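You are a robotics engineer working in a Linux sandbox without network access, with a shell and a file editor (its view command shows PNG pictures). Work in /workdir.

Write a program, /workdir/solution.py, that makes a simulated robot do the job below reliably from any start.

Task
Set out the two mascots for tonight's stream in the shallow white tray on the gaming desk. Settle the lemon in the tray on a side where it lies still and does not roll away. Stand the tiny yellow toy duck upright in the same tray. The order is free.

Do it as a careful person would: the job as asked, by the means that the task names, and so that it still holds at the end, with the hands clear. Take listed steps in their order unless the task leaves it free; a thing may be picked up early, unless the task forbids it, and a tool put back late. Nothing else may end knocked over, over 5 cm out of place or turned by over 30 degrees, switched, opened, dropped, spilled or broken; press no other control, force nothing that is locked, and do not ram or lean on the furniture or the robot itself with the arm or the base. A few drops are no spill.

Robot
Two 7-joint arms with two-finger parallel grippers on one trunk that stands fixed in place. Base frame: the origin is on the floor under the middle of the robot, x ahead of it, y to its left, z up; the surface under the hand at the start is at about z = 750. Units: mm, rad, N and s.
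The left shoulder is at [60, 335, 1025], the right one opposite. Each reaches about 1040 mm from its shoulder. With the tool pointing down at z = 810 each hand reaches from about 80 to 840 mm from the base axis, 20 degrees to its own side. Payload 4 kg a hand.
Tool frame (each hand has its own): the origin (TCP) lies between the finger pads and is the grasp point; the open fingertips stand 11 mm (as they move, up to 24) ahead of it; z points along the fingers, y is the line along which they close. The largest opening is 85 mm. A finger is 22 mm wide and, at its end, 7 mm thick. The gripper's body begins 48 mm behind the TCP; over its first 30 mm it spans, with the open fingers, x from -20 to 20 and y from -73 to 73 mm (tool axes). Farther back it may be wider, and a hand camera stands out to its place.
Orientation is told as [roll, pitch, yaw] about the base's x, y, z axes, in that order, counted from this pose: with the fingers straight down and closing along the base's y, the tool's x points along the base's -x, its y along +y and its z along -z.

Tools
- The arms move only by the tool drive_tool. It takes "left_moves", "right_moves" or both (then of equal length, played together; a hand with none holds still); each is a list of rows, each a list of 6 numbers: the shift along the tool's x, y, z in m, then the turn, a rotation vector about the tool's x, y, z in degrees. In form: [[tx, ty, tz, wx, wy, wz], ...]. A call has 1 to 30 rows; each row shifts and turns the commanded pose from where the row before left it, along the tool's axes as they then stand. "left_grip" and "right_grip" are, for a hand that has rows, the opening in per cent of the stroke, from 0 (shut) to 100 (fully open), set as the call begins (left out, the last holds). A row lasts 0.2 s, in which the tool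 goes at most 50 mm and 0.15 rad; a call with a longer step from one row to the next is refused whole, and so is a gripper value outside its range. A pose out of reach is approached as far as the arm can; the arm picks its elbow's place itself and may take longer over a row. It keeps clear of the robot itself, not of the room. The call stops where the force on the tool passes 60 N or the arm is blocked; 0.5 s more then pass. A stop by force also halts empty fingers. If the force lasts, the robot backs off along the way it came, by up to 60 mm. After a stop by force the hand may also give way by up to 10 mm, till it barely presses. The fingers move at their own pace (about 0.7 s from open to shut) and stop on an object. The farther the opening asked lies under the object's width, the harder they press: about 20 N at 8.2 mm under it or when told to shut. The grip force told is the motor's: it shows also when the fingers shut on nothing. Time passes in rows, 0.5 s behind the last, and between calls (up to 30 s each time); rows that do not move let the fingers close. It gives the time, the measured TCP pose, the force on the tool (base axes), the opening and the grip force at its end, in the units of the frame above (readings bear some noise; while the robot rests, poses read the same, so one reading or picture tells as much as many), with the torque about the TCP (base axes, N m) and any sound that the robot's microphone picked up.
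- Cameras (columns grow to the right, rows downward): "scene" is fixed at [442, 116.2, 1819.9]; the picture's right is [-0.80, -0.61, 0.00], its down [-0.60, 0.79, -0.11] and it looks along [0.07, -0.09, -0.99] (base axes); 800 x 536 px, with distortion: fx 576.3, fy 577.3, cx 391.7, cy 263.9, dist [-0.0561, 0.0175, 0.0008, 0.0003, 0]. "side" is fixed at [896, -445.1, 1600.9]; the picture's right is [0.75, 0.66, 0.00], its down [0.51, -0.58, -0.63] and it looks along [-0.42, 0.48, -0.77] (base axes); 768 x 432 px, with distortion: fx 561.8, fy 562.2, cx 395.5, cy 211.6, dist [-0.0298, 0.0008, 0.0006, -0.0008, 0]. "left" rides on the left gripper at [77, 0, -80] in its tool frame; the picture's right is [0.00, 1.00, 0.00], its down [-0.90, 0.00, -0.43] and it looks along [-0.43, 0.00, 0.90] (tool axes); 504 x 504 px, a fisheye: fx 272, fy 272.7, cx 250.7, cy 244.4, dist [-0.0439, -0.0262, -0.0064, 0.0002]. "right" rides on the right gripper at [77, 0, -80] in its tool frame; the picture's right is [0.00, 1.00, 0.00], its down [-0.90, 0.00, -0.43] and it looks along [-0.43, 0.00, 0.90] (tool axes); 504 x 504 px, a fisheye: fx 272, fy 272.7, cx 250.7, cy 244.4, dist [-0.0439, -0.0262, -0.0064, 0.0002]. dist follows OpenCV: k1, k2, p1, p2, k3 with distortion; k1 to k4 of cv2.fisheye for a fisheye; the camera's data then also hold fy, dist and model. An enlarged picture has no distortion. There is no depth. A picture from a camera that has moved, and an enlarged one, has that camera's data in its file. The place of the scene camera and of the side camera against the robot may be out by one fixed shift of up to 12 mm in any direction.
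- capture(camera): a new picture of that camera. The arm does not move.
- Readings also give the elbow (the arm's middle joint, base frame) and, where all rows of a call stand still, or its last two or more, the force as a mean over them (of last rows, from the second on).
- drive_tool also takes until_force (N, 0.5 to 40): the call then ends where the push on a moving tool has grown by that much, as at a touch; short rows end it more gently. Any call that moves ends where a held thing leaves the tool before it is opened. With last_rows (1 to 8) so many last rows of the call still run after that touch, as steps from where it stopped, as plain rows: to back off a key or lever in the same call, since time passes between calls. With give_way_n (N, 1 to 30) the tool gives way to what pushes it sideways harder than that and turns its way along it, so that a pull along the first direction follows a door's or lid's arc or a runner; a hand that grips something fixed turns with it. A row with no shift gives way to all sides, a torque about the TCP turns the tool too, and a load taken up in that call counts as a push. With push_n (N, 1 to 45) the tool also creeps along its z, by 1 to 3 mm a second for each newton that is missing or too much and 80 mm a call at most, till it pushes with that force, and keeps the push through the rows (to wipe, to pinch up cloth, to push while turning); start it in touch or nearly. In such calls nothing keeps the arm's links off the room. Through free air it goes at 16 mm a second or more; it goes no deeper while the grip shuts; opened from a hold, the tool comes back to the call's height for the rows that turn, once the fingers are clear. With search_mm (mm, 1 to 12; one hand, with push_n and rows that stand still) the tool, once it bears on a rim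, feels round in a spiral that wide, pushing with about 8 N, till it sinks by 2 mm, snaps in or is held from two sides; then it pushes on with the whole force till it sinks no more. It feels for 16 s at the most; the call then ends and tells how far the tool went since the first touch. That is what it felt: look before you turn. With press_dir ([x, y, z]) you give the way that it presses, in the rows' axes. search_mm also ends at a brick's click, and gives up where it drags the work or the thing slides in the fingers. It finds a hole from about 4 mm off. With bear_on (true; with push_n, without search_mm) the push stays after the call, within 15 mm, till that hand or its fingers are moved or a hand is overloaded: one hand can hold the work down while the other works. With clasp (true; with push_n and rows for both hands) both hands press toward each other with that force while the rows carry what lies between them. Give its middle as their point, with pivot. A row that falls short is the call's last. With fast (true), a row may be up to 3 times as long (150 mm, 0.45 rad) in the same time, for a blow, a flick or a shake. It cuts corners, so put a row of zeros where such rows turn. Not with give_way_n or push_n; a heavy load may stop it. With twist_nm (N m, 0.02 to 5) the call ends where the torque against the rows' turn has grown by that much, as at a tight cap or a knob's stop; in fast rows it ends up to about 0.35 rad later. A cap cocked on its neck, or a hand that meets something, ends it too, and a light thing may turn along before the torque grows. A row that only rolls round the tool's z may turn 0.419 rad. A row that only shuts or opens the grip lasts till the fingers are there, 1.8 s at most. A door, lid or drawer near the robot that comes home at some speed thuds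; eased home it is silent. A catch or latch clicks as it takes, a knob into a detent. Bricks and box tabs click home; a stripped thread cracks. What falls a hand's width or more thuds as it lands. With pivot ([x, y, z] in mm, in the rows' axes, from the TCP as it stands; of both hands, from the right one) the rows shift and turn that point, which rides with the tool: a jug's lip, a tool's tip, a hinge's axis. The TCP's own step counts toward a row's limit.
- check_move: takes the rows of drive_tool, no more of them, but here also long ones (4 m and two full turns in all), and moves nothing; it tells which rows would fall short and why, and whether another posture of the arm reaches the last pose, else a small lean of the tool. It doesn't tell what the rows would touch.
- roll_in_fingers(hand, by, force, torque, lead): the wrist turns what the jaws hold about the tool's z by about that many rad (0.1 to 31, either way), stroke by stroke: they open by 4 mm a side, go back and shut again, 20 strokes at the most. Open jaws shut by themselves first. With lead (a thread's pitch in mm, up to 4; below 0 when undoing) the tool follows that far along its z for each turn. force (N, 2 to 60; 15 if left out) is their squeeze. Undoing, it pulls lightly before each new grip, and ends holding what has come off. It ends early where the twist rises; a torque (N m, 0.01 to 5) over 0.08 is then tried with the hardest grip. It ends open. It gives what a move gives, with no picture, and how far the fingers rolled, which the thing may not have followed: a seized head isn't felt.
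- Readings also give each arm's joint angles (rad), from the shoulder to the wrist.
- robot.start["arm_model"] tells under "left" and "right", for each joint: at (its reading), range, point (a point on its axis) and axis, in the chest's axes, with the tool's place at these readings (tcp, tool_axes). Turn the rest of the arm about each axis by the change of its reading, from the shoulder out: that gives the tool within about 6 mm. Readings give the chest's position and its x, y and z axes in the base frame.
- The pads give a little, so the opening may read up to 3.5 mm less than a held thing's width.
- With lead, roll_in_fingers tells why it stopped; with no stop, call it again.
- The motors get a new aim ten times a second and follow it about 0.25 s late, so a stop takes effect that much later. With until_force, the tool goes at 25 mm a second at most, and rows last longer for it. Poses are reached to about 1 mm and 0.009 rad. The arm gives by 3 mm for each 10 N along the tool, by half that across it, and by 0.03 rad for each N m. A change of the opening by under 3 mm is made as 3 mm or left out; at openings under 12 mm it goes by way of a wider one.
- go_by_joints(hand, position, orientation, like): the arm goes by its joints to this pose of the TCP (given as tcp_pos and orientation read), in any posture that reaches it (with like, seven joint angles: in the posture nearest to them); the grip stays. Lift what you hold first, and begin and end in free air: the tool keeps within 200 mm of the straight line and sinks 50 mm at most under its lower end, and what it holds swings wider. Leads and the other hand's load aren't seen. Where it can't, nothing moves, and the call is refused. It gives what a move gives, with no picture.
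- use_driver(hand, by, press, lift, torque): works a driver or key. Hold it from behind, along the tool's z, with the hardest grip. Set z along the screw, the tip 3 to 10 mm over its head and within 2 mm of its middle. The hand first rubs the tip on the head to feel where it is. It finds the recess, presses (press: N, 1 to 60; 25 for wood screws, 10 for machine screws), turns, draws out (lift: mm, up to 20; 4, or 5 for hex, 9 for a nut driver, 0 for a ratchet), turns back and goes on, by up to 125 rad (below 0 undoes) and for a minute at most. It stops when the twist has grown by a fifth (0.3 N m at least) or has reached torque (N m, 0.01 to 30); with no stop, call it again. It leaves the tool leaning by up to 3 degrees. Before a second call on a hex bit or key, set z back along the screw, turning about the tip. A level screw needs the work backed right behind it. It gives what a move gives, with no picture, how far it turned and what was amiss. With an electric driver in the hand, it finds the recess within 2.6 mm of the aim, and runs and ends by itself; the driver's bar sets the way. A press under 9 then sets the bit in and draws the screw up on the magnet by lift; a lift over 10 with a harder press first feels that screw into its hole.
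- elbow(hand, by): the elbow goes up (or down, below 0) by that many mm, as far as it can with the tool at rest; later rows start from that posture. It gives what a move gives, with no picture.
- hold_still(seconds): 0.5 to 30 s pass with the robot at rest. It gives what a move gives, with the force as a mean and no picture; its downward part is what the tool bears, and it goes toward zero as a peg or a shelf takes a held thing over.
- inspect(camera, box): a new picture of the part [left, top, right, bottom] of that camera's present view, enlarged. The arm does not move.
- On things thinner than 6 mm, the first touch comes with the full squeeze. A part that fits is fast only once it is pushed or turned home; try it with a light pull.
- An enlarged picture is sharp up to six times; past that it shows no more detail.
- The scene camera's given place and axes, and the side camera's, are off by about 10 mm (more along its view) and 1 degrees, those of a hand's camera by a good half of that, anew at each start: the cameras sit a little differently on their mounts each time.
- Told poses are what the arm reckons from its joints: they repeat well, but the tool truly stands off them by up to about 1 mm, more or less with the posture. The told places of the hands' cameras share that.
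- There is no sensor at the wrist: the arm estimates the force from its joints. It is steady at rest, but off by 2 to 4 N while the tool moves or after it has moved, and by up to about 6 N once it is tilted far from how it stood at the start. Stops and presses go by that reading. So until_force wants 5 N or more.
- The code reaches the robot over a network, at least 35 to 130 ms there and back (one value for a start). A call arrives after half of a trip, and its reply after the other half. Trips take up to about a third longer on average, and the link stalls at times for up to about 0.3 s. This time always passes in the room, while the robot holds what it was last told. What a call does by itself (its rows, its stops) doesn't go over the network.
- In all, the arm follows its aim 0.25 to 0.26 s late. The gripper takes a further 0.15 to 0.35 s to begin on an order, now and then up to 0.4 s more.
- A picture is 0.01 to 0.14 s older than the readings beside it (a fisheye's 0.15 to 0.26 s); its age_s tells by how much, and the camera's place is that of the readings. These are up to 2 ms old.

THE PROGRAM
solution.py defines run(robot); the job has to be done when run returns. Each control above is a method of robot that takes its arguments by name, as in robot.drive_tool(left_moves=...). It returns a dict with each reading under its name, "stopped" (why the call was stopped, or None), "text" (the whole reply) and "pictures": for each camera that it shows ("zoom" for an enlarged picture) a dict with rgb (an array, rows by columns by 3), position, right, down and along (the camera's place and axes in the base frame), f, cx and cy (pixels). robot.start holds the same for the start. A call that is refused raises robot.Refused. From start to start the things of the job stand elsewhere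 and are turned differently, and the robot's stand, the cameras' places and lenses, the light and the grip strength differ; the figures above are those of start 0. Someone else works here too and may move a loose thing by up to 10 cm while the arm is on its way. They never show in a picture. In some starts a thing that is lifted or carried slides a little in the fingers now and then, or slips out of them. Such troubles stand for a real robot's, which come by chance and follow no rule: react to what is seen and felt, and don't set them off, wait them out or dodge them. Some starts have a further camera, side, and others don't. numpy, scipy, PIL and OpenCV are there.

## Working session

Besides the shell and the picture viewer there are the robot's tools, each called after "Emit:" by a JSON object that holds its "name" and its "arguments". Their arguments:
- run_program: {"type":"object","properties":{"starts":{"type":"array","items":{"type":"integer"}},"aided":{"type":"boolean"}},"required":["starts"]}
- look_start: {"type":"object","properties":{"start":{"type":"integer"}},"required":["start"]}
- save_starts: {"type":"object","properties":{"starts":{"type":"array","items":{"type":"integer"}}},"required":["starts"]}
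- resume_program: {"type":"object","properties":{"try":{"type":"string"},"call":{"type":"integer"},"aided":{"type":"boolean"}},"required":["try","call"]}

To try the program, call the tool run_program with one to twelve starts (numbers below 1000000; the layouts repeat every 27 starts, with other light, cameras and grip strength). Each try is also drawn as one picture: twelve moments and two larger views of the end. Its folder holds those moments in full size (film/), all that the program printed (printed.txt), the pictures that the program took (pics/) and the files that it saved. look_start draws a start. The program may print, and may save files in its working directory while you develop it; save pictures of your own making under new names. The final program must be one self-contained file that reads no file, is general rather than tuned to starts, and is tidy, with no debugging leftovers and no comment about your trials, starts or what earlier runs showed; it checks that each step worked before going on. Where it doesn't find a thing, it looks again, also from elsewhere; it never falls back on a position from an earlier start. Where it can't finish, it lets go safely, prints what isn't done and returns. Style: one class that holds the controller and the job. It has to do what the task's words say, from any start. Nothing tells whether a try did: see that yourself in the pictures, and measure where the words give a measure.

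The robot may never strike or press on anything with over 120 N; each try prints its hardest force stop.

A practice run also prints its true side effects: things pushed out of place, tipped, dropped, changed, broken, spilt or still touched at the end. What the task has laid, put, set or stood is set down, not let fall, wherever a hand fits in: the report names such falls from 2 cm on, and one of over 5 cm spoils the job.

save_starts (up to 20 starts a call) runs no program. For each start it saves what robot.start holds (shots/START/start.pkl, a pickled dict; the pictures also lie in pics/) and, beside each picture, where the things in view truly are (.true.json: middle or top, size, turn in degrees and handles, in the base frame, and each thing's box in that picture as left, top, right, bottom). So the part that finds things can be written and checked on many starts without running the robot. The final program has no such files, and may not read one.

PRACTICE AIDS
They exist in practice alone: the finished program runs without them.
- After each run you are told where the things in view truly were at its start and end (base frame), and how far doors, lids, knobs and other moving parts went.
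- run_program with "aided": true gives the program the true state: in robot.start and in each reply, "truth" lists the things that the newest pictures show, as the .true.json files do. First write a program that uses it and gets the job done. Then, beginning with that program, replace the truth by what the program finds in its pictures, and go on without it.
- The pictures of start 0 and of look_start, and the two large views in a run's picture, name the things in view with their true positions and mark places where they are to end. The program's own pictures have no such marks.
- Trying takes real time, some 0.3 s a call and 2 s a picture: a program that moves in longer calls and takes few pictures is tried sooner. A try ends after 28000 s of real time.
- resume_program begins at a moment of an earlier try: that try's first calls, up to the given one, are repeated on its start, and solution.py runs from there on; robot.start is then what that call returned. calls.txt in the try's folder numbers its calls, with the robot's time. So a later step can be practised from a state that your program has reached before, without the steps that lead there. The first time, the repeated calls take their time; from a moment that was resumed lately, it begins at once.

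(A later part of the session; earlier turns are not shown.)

Emit:
{"name": "run_program", "arguments": {"starts": [44,47,100,102,13,104], "aided": true}}

```text
start 44: the program ran to its end; ended at 146 s after 110 calls; force stops 0; side effects: none; picture: runs/024_start44/film.png
truly, at the start (base frame, mm): lemon middle [315.0, -258.0, 778.0], turned 101.0 degrees; badge blanks tray top [390.0, -110.0, 753.0], turned -90.0 degrees; toy duck middle [804.0, 272.0, 862.0], turned 109.0 degrees; stream pad booth key middle [448.0, 121.0, 772.0], slid to -0.0 (shut 0.0, open 3.0); stream pad break key middle [446.0, 95.0, 772.0], slid to -0.0 (shut 0.0, open 3.0); stream pad cam two key middle [422.0, 123.0, 772.0], slid to -0.0 (shut 0.0, open 3.0); stream pad chat key middle [420.0, 97.0, 772.0], slid to -0.0 (shut 0.0, open 3.0); stream pad desk key middle [450.0, 148.0, 772.0], slid to -0.0 (shut 0.0, open 3.0); stream pad cam one key middle [424.0, 149.0, 772.0], slid to -0.0 (shut 0.0, open 3.0); stream pad end key middle [444.0, 68.0, 772.0], slid to -0.0 (shut 0.0, open 3.0); stream pad ads key middle [418.0, 70.0, 772.0], slid to -0.0 (shut 0.0, open 3.0); stream pad intro key middle [452.0, 174.0, 772.0], slid to -0.0 (shut 0.0, open 3.0); stream pad clip key middle [426.0, 176.0, 772.0], slid to -0.0 (shut 0.0, open 3.0); stream pad live key middle [454.0, 200.0, 772.0], slid to -0.0 (shut 0.0, open 3.0); stream pad mute key middle [428.0, 202.0, 772.0], slid to -0.0 (shut 0.0, open 3.0); stream key pad middle [408.0, 138.0, 758.0], turned -94.0 degrees
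truly, at the end (base frame, mm): lemon middle [359.0, -111.0, 781.0], turned -177.0 degrees; badge blanks tray top [390.0, -110.0, 753.0], turned -90.0 degrees; toy duck middle [432.0, -110.0, 766.0], turned 53.0 degrees; stream pad booth key middle [448.0, 121.0, 772.0], slid to -0.0 (shut 0.0, open 3.0); stream pad break key middle [446.0, 95.0, 772.0], slid to -0.0 (shut 0.0, open 3.0); stream pad cam two key middle [422.0, 123.0, 772.0], slid to -0.0 (shut 0.0, open 3.0); stream pad chat key middle [420.0, 97.0, 772.0], slid to -0.0 (shut 0.0, open 3.0); stream pad desk key middle [450.0, 148.0, 772.0], slid to -0.0 (shut 0.0, open 3.0); stream pad end key middle [444.0, 68.0, 772.0], slid to -0.0 (shut 0.0, open 3.0); stream pad cam one key middle [424.0, 149.0, 772.0], slid to -0.0 (shut 0.0, open 3.0); stream pad ads key middle [418.0, 70.0, 772.0], slid to -0.0 (shut 0.0, open 3.0); wireless mouse middle [427.0, -535.0, 773.0], turned -115.0 degrees; stream pad intro key middle [452.0, 174.0, 772.0], slid to -0.0 (shut 0.0, open 3.0); stream pad clip key middle [426.0, 176.0, 772.0], slid to -0.0 (shut 0.0, open 3.0); stream pad live key middle [454.0, 200.0, 772.0], slid to -0.0 (shut 0.0, open 3.0); stream key pad middle [408.0, 138.0, 758.0], turned -94.0 degrees
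truly, parts that move: stream pad booth key slides from 0 (shut) to 3 (open) mm: -0 at the start, -0 to -0 on the way, -0 at the end; stream pad break key slides from 0 (shut) to 3 (open) mm: -0 at the start, -0 to -0 on the way, -0 at the end; stream pad cam two key slides from 0 (shut) to 3 (open) mm: -0 at the start, -0 to -0 on the way, -0 at the end; stream pad chat key slides from 0 (shut) to 3 (open) mm: -0 at the start, -0 to -0 on the way, -0 at the end; stream pad desk key slides from 0 (shut) to 3 (open) mm: -0 at the start, -0 to -0 on the way, -0 at the end; stream pad cam one key slides from 0 (shut) to 3 (open) mm: -0 at the start, -0 to -0 on the way, -0 at the end; stream pad end key slides from 0 (shut) to 3 (open) mm: -0 at the start, -0 to -0 on the way, -0 at the end; stream pad ads key slides from 0 (shut) to 3 (open) mm: -0 at the start, -0 to -0 on the way, -0 at the end
The duck stands in the tray.
The lemon lies still in the tray.

start 47: the program ran to its end; ended at 144 s after 109 calls; force stops 0; side effects: none; picture: runs/024_start47/film.png
truly, at the start (base frame, mm): lemon middle [316.0, -380.0, 778.0], turned -179.0 degrees; badge blanks tray top [340.0, -160.0, 753.0], turned -90.0 degrees; toy duck middle [734.0, 219.0, 862.0], turned 103.0 degrees; headphone level knob middle [594.0, 151.0, 808.0], turned to 40.0 degrees (shut 0.0, open 270.0); monitor mono key middle [535.0, 144.0, 790.0], slid to -0.0 (shut 0.0, open 3.0); monitor volume knob middle [554.0, 212.0, 803.0], turned to 90.0 degrees (shut 0.0, open 270.0); laptop undo key middle [602.0, -32.0, 774.0], slid to -0.0 (shut 0.0, open 3.0); interface gain knob middle [680.0, 230.0, 829.0], turned to 0.0 degrees (shut 0.0, open 270.0); stream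 pad desk key middle [400.0, 98.0, 772.0], slid to -0.0 (shut 0.0, open 3.0); monitor controller middle [575.0, 215.0, 781.0], turned -82.0 degrees; stream pad booth key middle [398.0, 71.0, 772.0], slid to -0.0 (shut 0.0, open 3.0); stream pad intro key middle [402.0, 124.0, 772.0], slid to -0.0 (shut 0.0, open 3.0); midi keyboard c three key middle [512.0, -370.0, 777.0], turned to -0.0 degrees (shut 0.0, open 4.0); stream pad break key middle [396.0, 45.0, 772.0], slid to -0.0 (shut 0.0, open 3.0); midi keyboard c sharp three key middle [533.0, -381.0, 783.0], turned to -0.0 degrees (shut 0.0, open 4.0); stream pad live key middle [404.0, 150.0, 772.0], slid to -0.0 (shut 0.0, open 3.0)
truly, at the end (base frame, mm): lemon middle [311.0, -159.0, 781.0], turned -178.0 degrees; badge blanks tray top [340.0, -160.0, 753.0], turned -90.0 degrees; toy duck middle [385.0, -161.0, 766.0], turned 53.0 degrees; midi keyboard g three key middle [507.0, -449.0, 777.0], turned to -0.0 degrees (shut 0.0, open 4.0); midi keyboard a three key middle [507.0, -469.0, 777.0], turned to -0.0 degrees (shut 0.0, open 4.0); monitor mono key middle [535.0, 144.0, 790.0], slid to -0.0 (shut 0.0, open 3.0); midi keyboard f three key middle [512.0, -428.0, 777.0], turned to -0.0 degrees (shut 0.0, open 4.0); midi keyboard g sharp three key middle [533.0, -459.0, 783.0], turned to -0.0 degrees (shut 0.0, open 4.0); midi keyboard f sharp three key middle [533.0, -440.0, 783.0], turned to -0.0 degrees (shut 0.0, open 4.0); midi keyboard e three key middle [512.0, -411.0, 777.0], turned to -0.0 degrees (shut 0.0, open 4.0); midi keyboard b three key middle [512.0, -490.0, 777.0], turned to -0.0 degrees (shut 0.0, open 4.0); midi keyboard a sharp three key middle [533.0, -479.0, 783.0], turned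 to -0.0 degrees (shut 0.0, open 4.0); midi keyboard d three key middle [507.0, -391.0, 777.0], turned to -0.0 degrees (shut 0.0, open 4.0); midi keyboard c four key middle [512.0, -507.0, 777.0], turned to -0.0 degrees (shut 0.0, open 4.0); stream pad intro key middle [402.0, 124.0, 772.0], slid to -0.0 (shut 0.0, open 3.0); midi keyboard d sharp three key middle [533.0, -400.0, 783.0], turned to -0.0 degrees (shut 0.0, open 4.0)
truly, parts that move: headphone level knob turns from 0 (shut) to 270 (open) degrees: 40 at the start, 40 to 40 on the way, 40 at the end; monitor mono key slides from 0 (shut) to 3 (open) mm: -0 at the start, -0 to -0 on the way, -0 at the end; monitor volume knob turns from 0 (shut) to 270 (open) degrees: 90 at the start, 90 to 90 on the way, 90 at the end; laptop undo key slides from 0 (shut) to 3 (open) mm: -0 at the start, -0 to -0 on the way, -0 at the end; interface gain knob turns from 0 (shut) to 270 (open) degrees: 0 at the start, 0 to 0 on the way, 0 at the end; stream pad desk key slides from 0 (shut) to 3 (open) mm: -0 at the start, -0 to -0 on the way, -0 at the end; stream pad booth key slides from 0 (shut) to 3 (open) mm: -0 at the start, -0 to -0 on the way, -0 at the end; stream pad intro key slides from 0 (shut) to 3 (open) mm: -0 at the start, -0 to -0 on the way, -0 at the end
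The duck stands in the tray.
The lemon lies still in the tray.

start 100: the program ran to its end; ended at 135 s after 116 calls; force stops 0; side effects: none; picture: runs/024_start100/film.png
truly, at the start (base frame, mm): lemon middle [291.0, -378.0, 778.0], turned 6.0 degrees; badge blanks tray top [340.0, -160.0, 753.0], turned -90.0 degrees; toy duck middle [697.0, 293.0, 862.0], turned 46.0 degrees; headphone level knob middle [594.0, 151.0, 808.0], turned to 40.0 degrees (shut 0.0, open 270.0); monitor mono key middle [535.0, 144.0, 790.0], slid to -0.0 (shut 0.0, open 3.0); monitor volume knob middle [554.0, 212.0, 803.0], turned to 90.0 degrees (shut 0.0, open 270.0); monitor controller middle [575.0, 215.0, 781.0], turned -82.0 degrees; input trim knob middle [576.0, 282.0, 808.0], turned to 130.0 degrees (shut 0.0, open 270.0); interface gain knob middle [680.0, 230.0, 829.0], turned to 0.0 degrees (shut 0.0, open 270.0); monitor mute key middle [517.0, 272.0, 790.0], slid to -0.0 (shut 0.0, open 3.0); desk microphone middle [428.0, 355.0, 947.0], turned -28.0 degrees; interface input key middle [681.0, 262.0, 833.0], slid to -0.0 (shut 0.0, open 3.0); stream pad live key middle [404.0, 150.0, 772.0], slid to -0.0 (shut 0.0, open 3.0); stream pad intro key middle [402.0, 124.0, 772.0], slid to -0.0 (shut 0.0, open 3.0); stream pad desk key middle [400.0, 98.0, 772.0], slid to -0.0 (shut 0.0, open 3.0); stream pad booth key middle [398.0, 71.0, 772.0], slid to -0.0 (shut 0.0, open 3.0)
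truly, at the end (base frame, mm): lemon middle [309.0, -162.0, 781.0], turned 7.0 degrees; badge blanks tray top [340.0, -160.0, 753.0], turned -90.0 degrees; toy duck middle [387.0, -163.0, 766.0], turned 30.0 degrees; midi keyboard g three key middle [507.0, -449.0, 777.0], turned to -0.0 degrees (shut 0.0, open 4.0); midi keyboard a three key middle [507.0, -469.0, 777.0], turned to -0.0 degrees (shut 0.0, open 4.0); midi keyboard f three key middle [512.0, -428.0, 777.0], turned to -0.0 degrees (shut 0.0, open 4.0); monitor mono key middle [535.0, 144.0, 790.0], slid to -0.0 (shut 0.0, open 3.0); midi keyboard g sharp three key middle [533.0, -459.0, 783.0], turned to -0.0 degrees (shut 0.0, open 4.0); midi keyboard f sharp three key middle [533.0, -440.0, 783.0], turned to -0.0 degrees (shut 0.0, open 4.0); midi keyboard e three key middle [512.0, -411.0, 777.0], turned to -0.0 degrees (shut 0.0, open 4.0); midi keyboard b three key middle [512.0, -490.0, 777.0], turned to -0.0 degrees (shut 0.0, open 4.0); midi keyboard a sharp three key middle [533.0, -479.0, 783.0], turned to -0.0 degrees (shut 0.0, open 4.0); midi keyboard d three key middle [507.0, -391.0, 777.0], turned to -0.0 degrees (shut 0.0, open 4.0); midi keyboard c four key middle [512.0, -507.0, 777.0], turned to -0.0 degrees (shut 0.0, open 4.0); midi keyboard d sharp three key middle [533.0, -400.0, 783.0], turned to -0.0 degrees (shut 0.0, open 4.0); stream pad intro key middle [402.0, 124.0, 772.0], slid to -0.0 (shut 0.0, open 3.0)
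truly, parts that move: headphone level knob turns from 0 (shut) to 270 (open) degrees: 40 at the start, 40 to 40 on the way, 40 at the end; monitor mono key slides from 0 (shut) to 3 (open) mm: -0 at the start, -0 to -0 on the way, -0 at the end; monitor volume knob turns from 0 (shut) to 270 (open) degrees: 90 at the start, 90 to 90 on the way, 90 at the end; input trim knob turns from 0 (shut) to 270 (open) degrees: 130 at the start, 130 to 130 on the way, 130 at the end; interface gain knob turns from 0 (shut) to 270 (open) degrees: 0 at the start, 0 to 0 on the way, 0 at the end; monitor mute key slides from 0 (shut) to 3 (open) mm: -0 at the start, -0 to -0 on the way, -0 at the end; interface input key slides from 0 (shut) to 3 (open) mm: -0 at the start, -0 to -0 on the way, -0 at the end; stream pad live key slides from 0 (shut) to 3 (open) mm: -0 at the start, -0 to -0 on the way, -0 at the end
The duck stands in the tray.
The lemon lies still in the tray.

start 102: the program ran to its end; ended at 135 s after 114 calls; force stops 0; side effects: none; picture: runs/024_start102/film.png
truly, at the start (base frame, mm): lemon middle [364.0, -311.0, 778.0], turned -3.0 degrees; badge blanks tray top [340.0, -160.0, 753.0], turned -90.0 degrees; toy duck middle [710.0, 236.0, 862.0], turned -57.0 degrees; headphone level knob middle [594.0, 151.0, 808.0], turned to 40.0 degrees (shut 0.0, open 270.0); monitor volume knob middle [554.0, 212.0, 803.0], turned to 90.0 degrees (shut 0.0, open 270.0); monitor mono key middle [535.0, 144.0, 790.0], slid to -0.0 (shut 0.0, open 3.0); input trim knob middle [576.0, 282.0, 808.0], turned to 130.0 degrees (shut 0.0, open 270.0); desk microphone middle [428.0, 355.0, 947.0], turned -28.0 degrees; monitor mute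 key middle [517.0, 272.0, 790.0], slid to -0.0 (shut 0.0, open 3.0); monitor controller middle [575.0, 215.0, 781.0], turned -82.0 degrees; interface gain knob middle [680.0, 230.0, 829.0], turned to 0.0 degrees (shut 0.0, open 270.0); midi keyboard c sharp three key middle [533.0, -381.0, 783.0], turned to -0.0 degrees (shut 0.0, open 4.0); midi keyboard c three key middle [512.0, -370.0, 777.0], turned to -0.0 degrees (shut 0.0, open 4.0); midi keyboard d three key middle [507.0, -391.0, 777.0], turned to -0.0 degrees (shut 0.0, open 4.0); midi keyboard d sharp three key middle [533.0, -400.0, 783.0], turned to -0.0 degrees (shut 0.0, open 4.0); midi keyboard e three key middle [512.0, -411.0, 777.0], turned to -0.0 degrees (shut 0.0, open 4.0)
truly, at the end (base frame, mm): lemon middle [313.0, -160.0, 781.0], turned 5.0 degrees; badge blanks tray top [340.0, -160.0, 753.0], turned -90.0 degrees; toy duck middle [382.0, -159.0, 766.0], turned -124.0 degrees; midi keyboard g three key middle [507.0, -449.0, 777.0], turned to -0.0 degrees (shut 0.0, open 4.0); midi keyboard a three key middle [507.0, -469.0, 777.0], turned to -0.0 degrees (shut 0.0, open 4.0); monitor mono key middle [535.0, 144.0, 790.0], slid to -0.0 (shut 0.0, open 3.0); midi keyboard f three key middle [512.0, -428.0, 777.0], turned to -0.0 degrees (shut 0.0, open 4.0); midi keyboard g sharp three key middle [533.0, -459.0, 783.0], turned to -0.0 degrees (shut 0.0, open 4.0); midi keyboard f sharp three key middle [533.0, -440.0, 783.0], turned to -0.0 degrees (shut 0.0, open 4.0); midi keyboard b three key middle [512.0, -490.0, 777.0], turned to -0.0 degrees (shut 0.0, open 4.0); midi keyboard e three key middle [512.0, -411.0, 777.0], turned to -0.0 degrees (shut 0.0, open 4.0); midi keyboard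 a sharp three key middle [533.0, -479.0, 783.0], turned to -0.0 degrees (shut 0.0, open 4.0); midi keyboard d three key middle [507.0, -391.0, 777.0], turned to -0.0 degrees (shut 0.0, open 4.0); midi keyboard c four key middle [512.0, -507.0, 777.0], turned to -0.0 degrees (shut 0.0, open 4.0); midi keyboard d sharp three key middle [533.0, -400.0, 783.0], turned to -0.0 degrees (shut 0.0, open 4.0); stream pad intro key middle [402.0, 124.0, 772.0], slid to -0.0 (shut 0.0, open 3.0)
truly, parts that move: headphone level knob turns from 0 (shut) to 270 (open) degrees: 40 at the start, 40 to 40 on the way, 40 at the end; monitor volume knob turns from 0 (shut) to 270 (open) degrees: 90 at the start, 90 to 90 on the way, 90 at the end; monitor mono key slides from 0 (shut) to 3 (open) mm: -0 at the start, -0 to -0 on the way, -0 at the end; input trim knob turns from 0 (shut) to 270 (open) degrees: 130 at the start, 130 to 130 on the way, 130 at the end; monitor mute key slides from 0 (shut) to 3 (open) mm: -0 at the start, -0 to -0 on the way, -0 at the end; interface gain knob turns from 0 (shut) to 270 (open) degrees: 0 at the start, 0 to 0 on the way, 0 at the end; midi keyboard c sharp three key turns from 0 (shut) to 4 (open) degrees: -0 at the start, -0 to -0 on the way, -0 at the end; midi keyboard c three key turns from 0 (shut) to 4 (open) degrees: -0 at the start, -0 to -0 on the way, -0 at the end
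The duck stands in the tray.
The lemon lies still in the tray.

start 13: the program ran to its end; ended at 133 s after 106 calls; force stops 0; side effects: none; picture: runs/024_start13/film.png
truly, at the start (base frame, mm): lemon middle [287.0, -309.0, 778.0], turned -109.0 degrees; badge blanks tray top [340.0, -160.0, 753.0], turned -90.0 degrees; toy duck middle [709.0, 246.0, 862.0], turned -26.0 degrees; headphone level knob middle [594.0, 151.0, 808.0], turned to 40.0 degrees (shut 0.0, open 270.0); monitor mono key middle [535.0, 144.0, 790.0], slid to -0.0 (shut 0.0, open 3.0); monitor volume knob middle [554.0, 212.0, 803.0], turned to 90.0 degrees (shut 0.0, open 270.0); midi keyboard c three key middle [512.0, -370.0, 777.0], turned to -0.0 degrees (shut 0.0, open 4.0); midi keyboard c sharp three key middle [533.0, -381.0, 783.0], turned to -0.0 degrees (shut 0.0, open 4.0); midi keyboard d three key middle [507.0, -391.0, 777.0], turned to -0.0 degrees (shut 0.0, open 4.0); midi keyboard d sharp three key middle [533.0, -400.0, 783.0], turned to -0.0 degrees (shut 0.0, open 4.0); laptop save key middle [602.0, -232.0, 774.0], slid to -0.0 (shut 0.0, open 3.0); laptop undo key middle [602.0, -32.0, 774.0], slid to -0.0 (shut 0.0, open 3.0); midi keyboard e three key middle [512.0, -411.0, 777.0], turned to -0.0 degrees (shut 0.0, open 4.0); laptop record key middle [602.0, -192.0, 774.0], slid to -0.0 (shut 0.0, open 3.0); midi keyboard tone knob middle [617.0, -382.0, 797.0], turned to 0.0 degrees (shut 0.0, open 270.0); interface gain knob middle [680.0, 230.0, 829.0], turned to 0.0 degrees (shut 0.0, open 270.0)
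truly, at the end (base frame, mm): lemon middle [311.0, -159.0, 781.0], turned -176.0 degrees; badge blanks tray top [340.0, -160.0, 753.0], turned -90.0 degrees; toy duck middle [382.0, -163.0, 766.0], turned -84.0 degrees; midi keyboard g three key middle [507.0, -449.0, 777.0], turned to -0.0 degrees (shut 0.0, open 4.0); midi keyboard a three key middle [507.0, -469.0, 777.0], turned to -0.0 degrees (shut 0.0, open 4.0); midi keyboard f three key middle [512.0, -428.0, 777.0], turned to -0.0 degrees (shut 0.0, open 4.0); monitor mono key middle [535.0, 144.0, 790.0], slid to -0.0 (shut 0.0, open 3.0); midi keyboard g sharp three key middle [533.0, -459.0, 783.0], turned to -0.0 degrees (shut 0.0, open 4.0); midi keyboard f sharp three key middle [533.0, -440.0, 783.0], turned to -0.0 degrees (shut 0.0, open 4.0); midi keyboard e three key middle [512.0, -411.0, 777.0], turned to -0.0 degrees (shut 0.0, open 4.0); midi keyboard b three key middle [512.0, -490.0, 777.0], turned to -0.0 degrees (shut 0.0, open 4.0); midi keyboard a sharp three key middle [533.0, -479.0, 783.0], turned to -0.0 degrees (shut 0.0, open 4.0); midi keyboard d three key middle [507.0, -391.0, 777.0], turned to -0.0 degrees (shut 0.0, open 4.0); midi keyboard c four key middle [512.0, -507.0, 777.0], turned to -0.0 degrees (shut 0.0, open 4.0); midi keyboard d sharp three key middle [533.0, -400.0, 783.0], turned to -0.0 degrees (shut 0.0, open 4.0); stream pad intro key middle [402.0, 124.0, 772.0], slid to -0.0 (shut 0.0, open 3.0)
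truly, parts that move: headphone level knob turns from 0 (shut) to 270 (open) degrees: 40 at the start, 40 to 40 on the way, 40 at the end; monitor mono key slides from 0 (shut) to 3 (open) mm: -0 at the start, -0 to -0 on the way, -0 at the end; monitor volume knob turns from 0 (shut) to 270 (open) degrees: 90 at the start, 90 to 90 on the way, 90 at the end; midi keyboard c three key turns from 0 (shut) to 4 (open) degrees: -0 at the start, -0 to -0 on the way, -0 at the end; midi keyboard c sharp three key turns from 0 (shut) to 4 (open) degrees: -0 at the start, -0 to -0 on the way, -0 at the end; midi keyboard d three key turns from 0 (shut) to 4 (open) degrees: -0 at the start, -0 to -0 on the way, -0 at the end; midi keyboard d sharp three key turns from 0 (shut) to 4 (open) degrees: -0 at the start, -0 to -0 on the way, -0 at the end; laptop save key slides from 0 (shut) to 3 (open) mm: -0 at the start, -0 to -0 on the way, -0 at the end
The duck stands in the tray.
The lemon lies still in the tray.

start 104: the program ran to its end; ended at 225 s after 189 calls; force stops 0; side effects: none; picture: runs/024_start104/film.png
truly, at the start (base frame, mm): lemon middle [276.0, -259.0, 778.0], turned -11.0 degrees; badge blanks tray top [340.0, -110.0, 753.0], turned -90.0 degrees; toy duck middle [695.0, 364.0, 862.0], turned 169.0 degrees; desk microphone middle [428.0, 405.0, 947.0], turned -28.0 degrees; monitor volume knob middle [554.0, 262.0, 803.0], turned to 90.0 degrees (shut 0.0, open 270.0); monitor mono key middle [535.0, 194.0, 790.0], slid to -0.0 (shut 0.0, open 3.0); headphone level knob middle [594.0, 201.0, 808.0], turned to 40.0 degrees (shut 0.0, open 270.0); monitor mute key middle [517.0, 322.0, 790.0], slid to -0.0 (shut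 0.0, open 3.0); input trim knob middle [576.0, 332.0, 808.0], turned to 130.0 degrees (shut 0.0, open 270.0); smoked glass jar middle [358.0, 280.0, 800.0], turned -90.0 degrees; monitor controller middle [575.0, 265.0, 781.0], turned -82.0 degrees; stream pad live key middle [404.0, 200.0, 772.0], slid to -0.0 (shut 0.0, open 3.0); stream pad intro key middle [402.0, 174.0, 772.0], slid to -0.0 (shut 0.0, open 3.0); stream pad mute key middle [378.0, 202.0, 772.0], slid to -0.0 (shut 0.0, open 3.0); interface gain knob middle [680.0, 280.0, 829.0], turned to 0.0 degrees (shut 0.0, open 270.0); stream pad desk key middle [400.0, 148.0, 772.0], slid to -0.0 (shut 0.0, open 3.0)
truly, at the end (base frame, mm): lemon middle [312.0, -106.0, 781.0], turned 5.0 degrees; badge blanks tray top [340.0, -110.0, 753.0], turned -90.0 degrees; toy duck middle [382.0, -104.0, 766.0], turned 107.0 degrees; midi keyboard d four key middle [507.0, -478.0, 777.0], turned to -0.0 degrees (shut 0.0, open 4.0); midi keyboard c four key middle [512.0, -457.0, 777.0], turned to -0.0 degrees (shut 0.0, open 4.0); midi keyboard b three key middle [512.0, -440.0, 777.0], turned to -0.0 degrees (shut 0.0, open 4.0); midi keyboard a three key middle [507.0, -419.0, 777.0], turned to -0.0 degrees (shut 0.0, open 4.0); midi keyboard c sharp four key middle [533.0, -468.0, 783.0], turned to -0.0 degrees (shut 0.0, open 4.0); midi keyboard a sharp three key middle [533.0, -429.0, 783.0], turned to -0.0 degrees (shut 0.0, open 4.0); midi keyboard g three key middle [507.0, -399.0, 777.0], turned to -0.0 degrees (shut 0.0, open 4.0); midi keyboard e four key middle [512.0, -499.0, 777.0], turned to -0.0 degrees (shut 0.0, open 4.0); midi keyboard d sharp four key middle [533.0, -488.0, 783.0], turned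 to -0.0 degrees (shut 0.0, open 4.0); midi keyboard g sharp three key middle [533.0, -409.0, 783.0], turned to -0.0 degrees (shut 0.0, open 4.0); stream pad booth key middle [398.0, 121.0, 772.0], slid to -0.0 (shut 0.0, open 3.0); midi keyboard f four key middle [512.0, -516.0, 777.0], turned to -0.0 degrees (shut 0.0, open 4.0); stream pad break key middle [396.0, 95.0, 772.0], slid to -0.0 (shut 0.0, open 3.0)
truly, parts that move: monitor volume knob turns from 0 (shut) to 270 (open) degrees: 90 at the start, 90 to 90 on the way, 90 at the end; monitor mono key slides from 0 (shut) to 3 (open) mm: -0 at the start, -0 to -0 on the way, -0 at the end; headphone level knob turns from 0 (shut) to 270 (open) degrees: 40 at the start, 40 to 40 on the way, 40 at the end; monitor mute key slides from 0 (shut) to 3 (open) mm: -0 at the start, -0 to -0 on the way, -0 at the end; input trim knob turns from 0 (shut) to 270 (open) degrees: 130 at the start, 130 to 130 on the way, 130 at the end; stream pad live key slides from 0 (shut) to 3 (open) mm: -0 at the start, -0 to -0 on the way, -0 at the end; stream pad intro key slides from 0 (shut) to 3 (open) mm: -0 at the start, -0 to -0 on the way, -0 at the end; stream pad mute key slides from 0 (shut) to 3 (open) mm: -0 at the start, -0 to -0 on the way, -0 at the end
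The duck did not arrive in the fingers; looking for it again.
The duck stands in the tray.
The lemon lies still in the tray.
```

```bash
cd /workdir; python t16.py 24; python t15.py runs/024_*; awk '/^take_duck/{f=1} f{print} /^calibrate right/{exit}' runs/024_start104/log.txt | sed -E 's/ q \[[^]]*\]//; s/ F \[[^]]*\]//' | grep -vE "^  *\. [0-9]+ dr|feel_down|find_tray left" | cut -c1-150
```

```text
024_start100 from [380. 437. 125.] w 20 f 36 t 23 dist 676 at [44. -3. 32.] 
024_start102 from [370. 394. 125.] w 18 f 39 t 19 dist 653 at [42.  2. 30.] 
024_start104 from [382. 391. 126.] w 18 f 20 t 16 dist 627 at [44.  1. 45.] SLIP move 10
024_start104 from [44.  7. 27.] w 20 f 20 t 15 dist 84 at [ 6. -9. 28.] 
024_start104 from [16.  8. 26.] w 20 f 20 t 19 dist 59 at [31.  5. 30.] 
024_start13 from [369. 406. 125.] w 17 f 39 t 20 dist 658 at [41.  1. 30.] 
024_start44 from [410. 381. 125.] w 17 f 37 t 22 dist 669 at [41.  2. 30.] 
024_start47 from [388. 378. 125.] w 18 f 33 t 22 dist 655 at [43.  1. 32.] 
024_start100 sag (4, 106) mic 43@19 cable 44@19 lid 29@48 speaker 28@46 mixer 28@48 laptop 14@51 pad 29@52
024_start102 sag (8, 63) lid 31@46 speaker 42@44 mixer 27@46 laptop 13@47 pad 24@50
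024_start104 sag (10, 121) mic 35@2 cable 37@22 lid 28@44 speaker 39@42 mixer 30@44 laptop 13@45 pad 25@48
024_start13 sag (6, 55) lid 30@38 speaker 43@37 mixer 29@38 laptop 14@39 pad 25@42
024_start44 sag (6, 58) lid 32@41 speaker 32@39 mixer 28@41 laptop 14@44 pad 28@45
024_start47 sag (5, 58) lid 29@41 speaker 40@40 mixer 29@41 laptop 13@42 pad 26@45
take_duck
  . 22 go l t26 [662.4 330.9 941.6] w 40.3 0.2 
  see 26 left duck [726.9 281.8 857.1] yaw 75 tilt 1 crown -145 ERR [ 1.4 -0.1  0.2] true tilt 0
take_duck => changed
grasps ['hd 34 sl 35 sh (0, 0) lift 0', 'hd 28 sl 35 sh (0, 0) lift 0']
take_duck
  . 27 go l t29 [687.1 256.3 942.5] w 34.5 0.0 
  see 30 left duck [727.6 282.  856.3] yaw 76 tilt 0 crown -88 ERR [ 2.1  0.1 -0.7] true tilt 0
  see 33 left duck [726.9 282.4 857.3] yaw 75 tilt 0 crown -21 ERR [1.5 0.5 0.3] true tilt 0
  see 36 left duck [726.8 282.1 857.8] yaw 74 tilt 1 crown 48 ERR [1.4 0.3 0.7] true tilt 0
take_duck => held
bring_duck
  . 42 go l t43 [727.2 287.  884.7] w 17.7 19.7 
  . 43 go l t44 [704.7 216.8 884.2] w 17.7 19.6 
  . 44 go l t46 [668.8  69.  815.7] w 17.7 19.5 
  . 45 go l t48 [541.1  48.1 816.6] w 17.7 20.0 
  . 46 go l t50 [498.8  26.7 816.3] w 17.7 19.4 
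  . 47 go l t52 [457.    6.4 815.6] w 17.7 19.2 
  . 48 go l t53 [432.7 -29.8 798. ] w 17.1 19.5 
  . 49 go l t55 [ 381.5 -110.4  798.3] w 17.1 20.2 
  see 51 left duck [ 387.5 -112.1  780.5] yaw 8 tilt 8 crown 143 ERR [ 1.1 -1.4  0.6] true tilt 2
  . 52 go l t57 [ 384.2 -109.7  795.4] w 0.0 16.0 stopped (left hand): the held thing left the tool; the commanded pose is no
  put_down_here left
  put_down_here => None
bring_duck => False
  . 55 go l t63 [ 382.1 -108.4  894.3] w 0.0 14.7 
  . 56 go l t65 [ 396.  -111.2  917.5] w 0.0 14.7 
find_tray => (array([ 339.5, -111.7,  753. ]), np.float64(-0.4))
locate left
  see 59 left duck [ 384.  -107.6  761.1] yaw 53 tilt 97 crown -39 ERR [ 1.1  0.  -0.2] true tilt 96
  . 60 go l t68 [ 439.1 -107.9  898.9] w 0.0 15.3 
  see 62 left duck [ 384.4 -107.   758.8] yaw 53 tilt 92 crown -38 ERR [ 1.6  0.5 -2.1] true tilt 96
locate => True
grasps ['hd -38 sl 0 sh (-3, 0) lift 0', 'hd -20 sl 0 sh (-3, 0) lift 0']
take_duck
  . 64 go l t74 [ 382.6 -104.2  869.9] w 0.0 15.0 
  see 68 left duck [ 383.7 -107.6  760.7] yaw 53 tilt 97 crown -39 ERR [ 0.8 -0.1 -0.6] true tilt 96
  see 71 left duck [ 383.9 -107.7  760.6] yaw 53 tilt 97 crown -39 ERR [ 1.  -0.1 -0.6] true tilt 96
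  see 74 left duck [ 384.7 -108.2  760.2] yaw 53 tilt 96 crown -38 ERR [ 1.8 -0.6 -1. ] true tilt 96
take_duck => held
bring_duck
  . 80 go l t94 [ 347.9 -114.   798. ] w 19.7 20.0 
  see 82 left duck [ 353.6 -106.8  781.1] yaw 122 tilt 93 crown 31 ERR [ 1.7  0.6 -0.8] true tilt 93
  . 83 go l t96 [ 346.8 -120.8  793.2] w 19.7 19.9 
bring_duck => True
  . 91 go l t112 [ 394.6 -111.3  917.9] w 33.1 0.0 
find_tray => (array([ 339.7, -111.3,  753. ]), np.float64(-0.4))
standing_duck left
  see 95 left duck [ 348.7 -113.8  761.7] yaw 142 tilt 99 crown 49 ERR [ 0.3 -0.8  0.3] true tilt 96
standing_duck => None
locate left
  see 97 left duck [ 348.7 -113.8  761.6] yaw 142 tilt 98 crown 49 ERR [ 0.3 -0.8  0.2] true tilt 96
  . 98 go l t115 [ 404.1 -113.8  900.2] w 33.1 0.1 
  see 100 left duck [ 348.4 -114.   761. ] yaw 142 tilt 98 crown 49 ERR [ 0.  -1.  -0.3] true tilt 96
locate => True
grasps ['hd 49 sl 55 sh (0, 0) lift 0', 'hd 49 sl 0 sh (-3, 0) lift 0']
take_duck
  . 102 go l t120 [400.8 -95.  920.2] w 33.1 0.1 
  . 103 go l t122 [398.2 -76.3 895.5] w 33.1 0.0 
  . 104 go l t124 [395.  -56.9 869.8] w 33.1 0.0 
  see 108 left duck [ 348.3 -113.9  760.9] yaw 143 tilt 95 crown 51 ERR [-0.2 -0.8 -0.4] true tilt 96
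  see 111 left duck [ 348.6 -113.6  760.6] yaw 142 tilt 93 crown 50 ERR [ 0.1 -0.4 -0.5] true tilt 96
  see 114 left duck [ 348.6 -113.6  760.9] yaw 141 tilt 92 crown 50 ERR [ 0.1 -0.4  0. ] true tilt 96
take_duck => held
bring_duck
  . 120 go l t141 [ 359.4 -103.6  798. ] w 19.7 19.5 
  . 121 go l t143 [ 363.2 -105.   798.8] w 19.7 20.0 
  . 122 go l t146 [ 367.5 -106.2  798.3] w 19.7 19.7 
  . 123 go l t150 [ 370.8 -106.4  798.5] w 19.7 19.6 
  see 126 left duck None
  . 127 go l t152 [ 371.1 -106.5  793.2] w 19.7 20.3 
bring_duck => True
  . 135 go l t165 [ 368.9 -104.4  894.4] w 33.9 0.1 
  . 136 go l t168 [ 395.  -111.6  917.7] w 33.9 0.0 
find_tray => (array([ 339.7, -111.8,  753. ]), np.float64(-0.3))
standing_duck left
  see 139 left duck [ 381.2 -104.8  758. ] yaw 17 tilt 1 crown 69 ERR [ 1.4 -0.1 -3. ] true tilt 0
standing_duck => 41.52151849107143
. 140 go l t171 [ 450.1  110.7 1030. ] w 33.9 0.1 
calibrate right
```

```bash
cd /workdir && cp final.py final_v5.py; cat parts/hook.py parts/cfg.py parts/hook2.py
```

```text
class HOOK(Dev):
    def set_out(s):
        rng=np.random.default_rng(int(abs(s.state['left_tcp_pos'][0]*100))+SEED)
        s.use('left'); log('RESULT first',s.stand_duck(),s.n)
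        R=np.array([(384,425,135)]+list(ROUTE)+[(-47,0,58),(-47,0,40)],float)
        for k in range(NDROP):
            for _ in range(4):
                pose=s.locate('left',DUCK)
                if not pose: break
                pose,out=s.take_duck(pose,*s.duck_grasps(pose)[0])
                if out=='held': break
            else: break
            if not pose: break
            p,a=s.pose('left'); s.move('left',np.r_[p[:2],900],a)
            u=rng.uniform(*URANGE); i=int(u); P=R[i]+(u-i)*(R[i+1]-R[i])+np.r_[rng.normal(0,SIG,2),0]
            axes=aim(34 if P[0]>150 else -30,35); W=s.on_desk(P)
            s.swing('left',s.on_desk((200,160,150)),axes) if P[0]>150 else None
            s.swing('left',np.r_[W[:2],900],axes); s.move('left',W,axes)
            s.grip('left',45); s.grip('left',0); s.call('hold_still',seconds=1.5); s.find_tray('left'); s.look('scene')
            t=s.T['toy duck']; t0=s.state['time_s']; n0=s.n
            log('RESULT drop',k,'at',P,'-> last seen',s.in_desk_frame(np.array(t['centre'])),'tilt',t['tilt'])
            ok=s.stand_duck(); t=s.T['toy duck']
            log('RESULT     ',ok,'calls',n0,s.n,'secs %.0f'%(s.state['time_s']-t0),s.in_tray_frame(np.array(t['centre'])),'tilt',t['tilt'])
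            if not ok or np.linalg.norm(s.tray[1]-s.desk[1])>25: break
        s.rest('left')
SEED,NDROP,URANGE,SIG,ATTEMPTS=2,2,(0.0,2.3),6,6

class HOOK(Dev):
    """drops the lemon twice on its way; then pretends once that the duck is down"""
    drops=0; lied=False
    def move(s,hand,place,axes=None,step=30.0,touch=None):
        if hand=='right' and step==16 and s.drops<2:
            rng=np.random.default_rng(int(abs(s.robot.start['left_tcp_pos'][0]*100))+s.drops)
            u=rng.uniform(0.1,0.9) if s.drops==0 else rng.uniform(0.6,0.95); s.drops+=1
            p,a=s.pose(hand); spin=Rotation.from_matrix(a.T@axes).as_rotvec()
            super().move(hand,p+u*(place-p),a@Rotation.from_rotvec(spin*u).as_matrix(),16)
            log('RESULT lemon dropped at',s.in_desk_frame(s.pose(hand)[0]))
            s.grip(hand,71); s.grip(hand,51)
            return False
        return super().move(hand,place,axes,step,touch)
    def standing_duck(s,hand):
        r=super().standing_duck(hand)
        if hand=='right' and not s.lied and r is not None and int(abs(s.robot.start['left_tcp_pos'][0]*10))%2==0:
            s.lied=True; log('RESULT pretend duck down'); return None
        return r
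```

```bash
cd /workdir && sed -i 's/R=np.array(\[(384,425,135)\]+list(ROUTE)+\[(-47,0,58),(-47,0,40)\],float)/R=np.array(list(ROUTE)+[(42,0,45),(42,0,40)],float)/; s/else -30,35/else -20,35/' parts/hook.py && echo "SEED,NDROP,URANGE,SIG,ATTEMPTS=5,3,(0.3,4.6),3,8" > parts/cfg.py && ./mk.sh parts/dev.py parts/cfg.py parts/hook.py
```

```text
989 final.py
```

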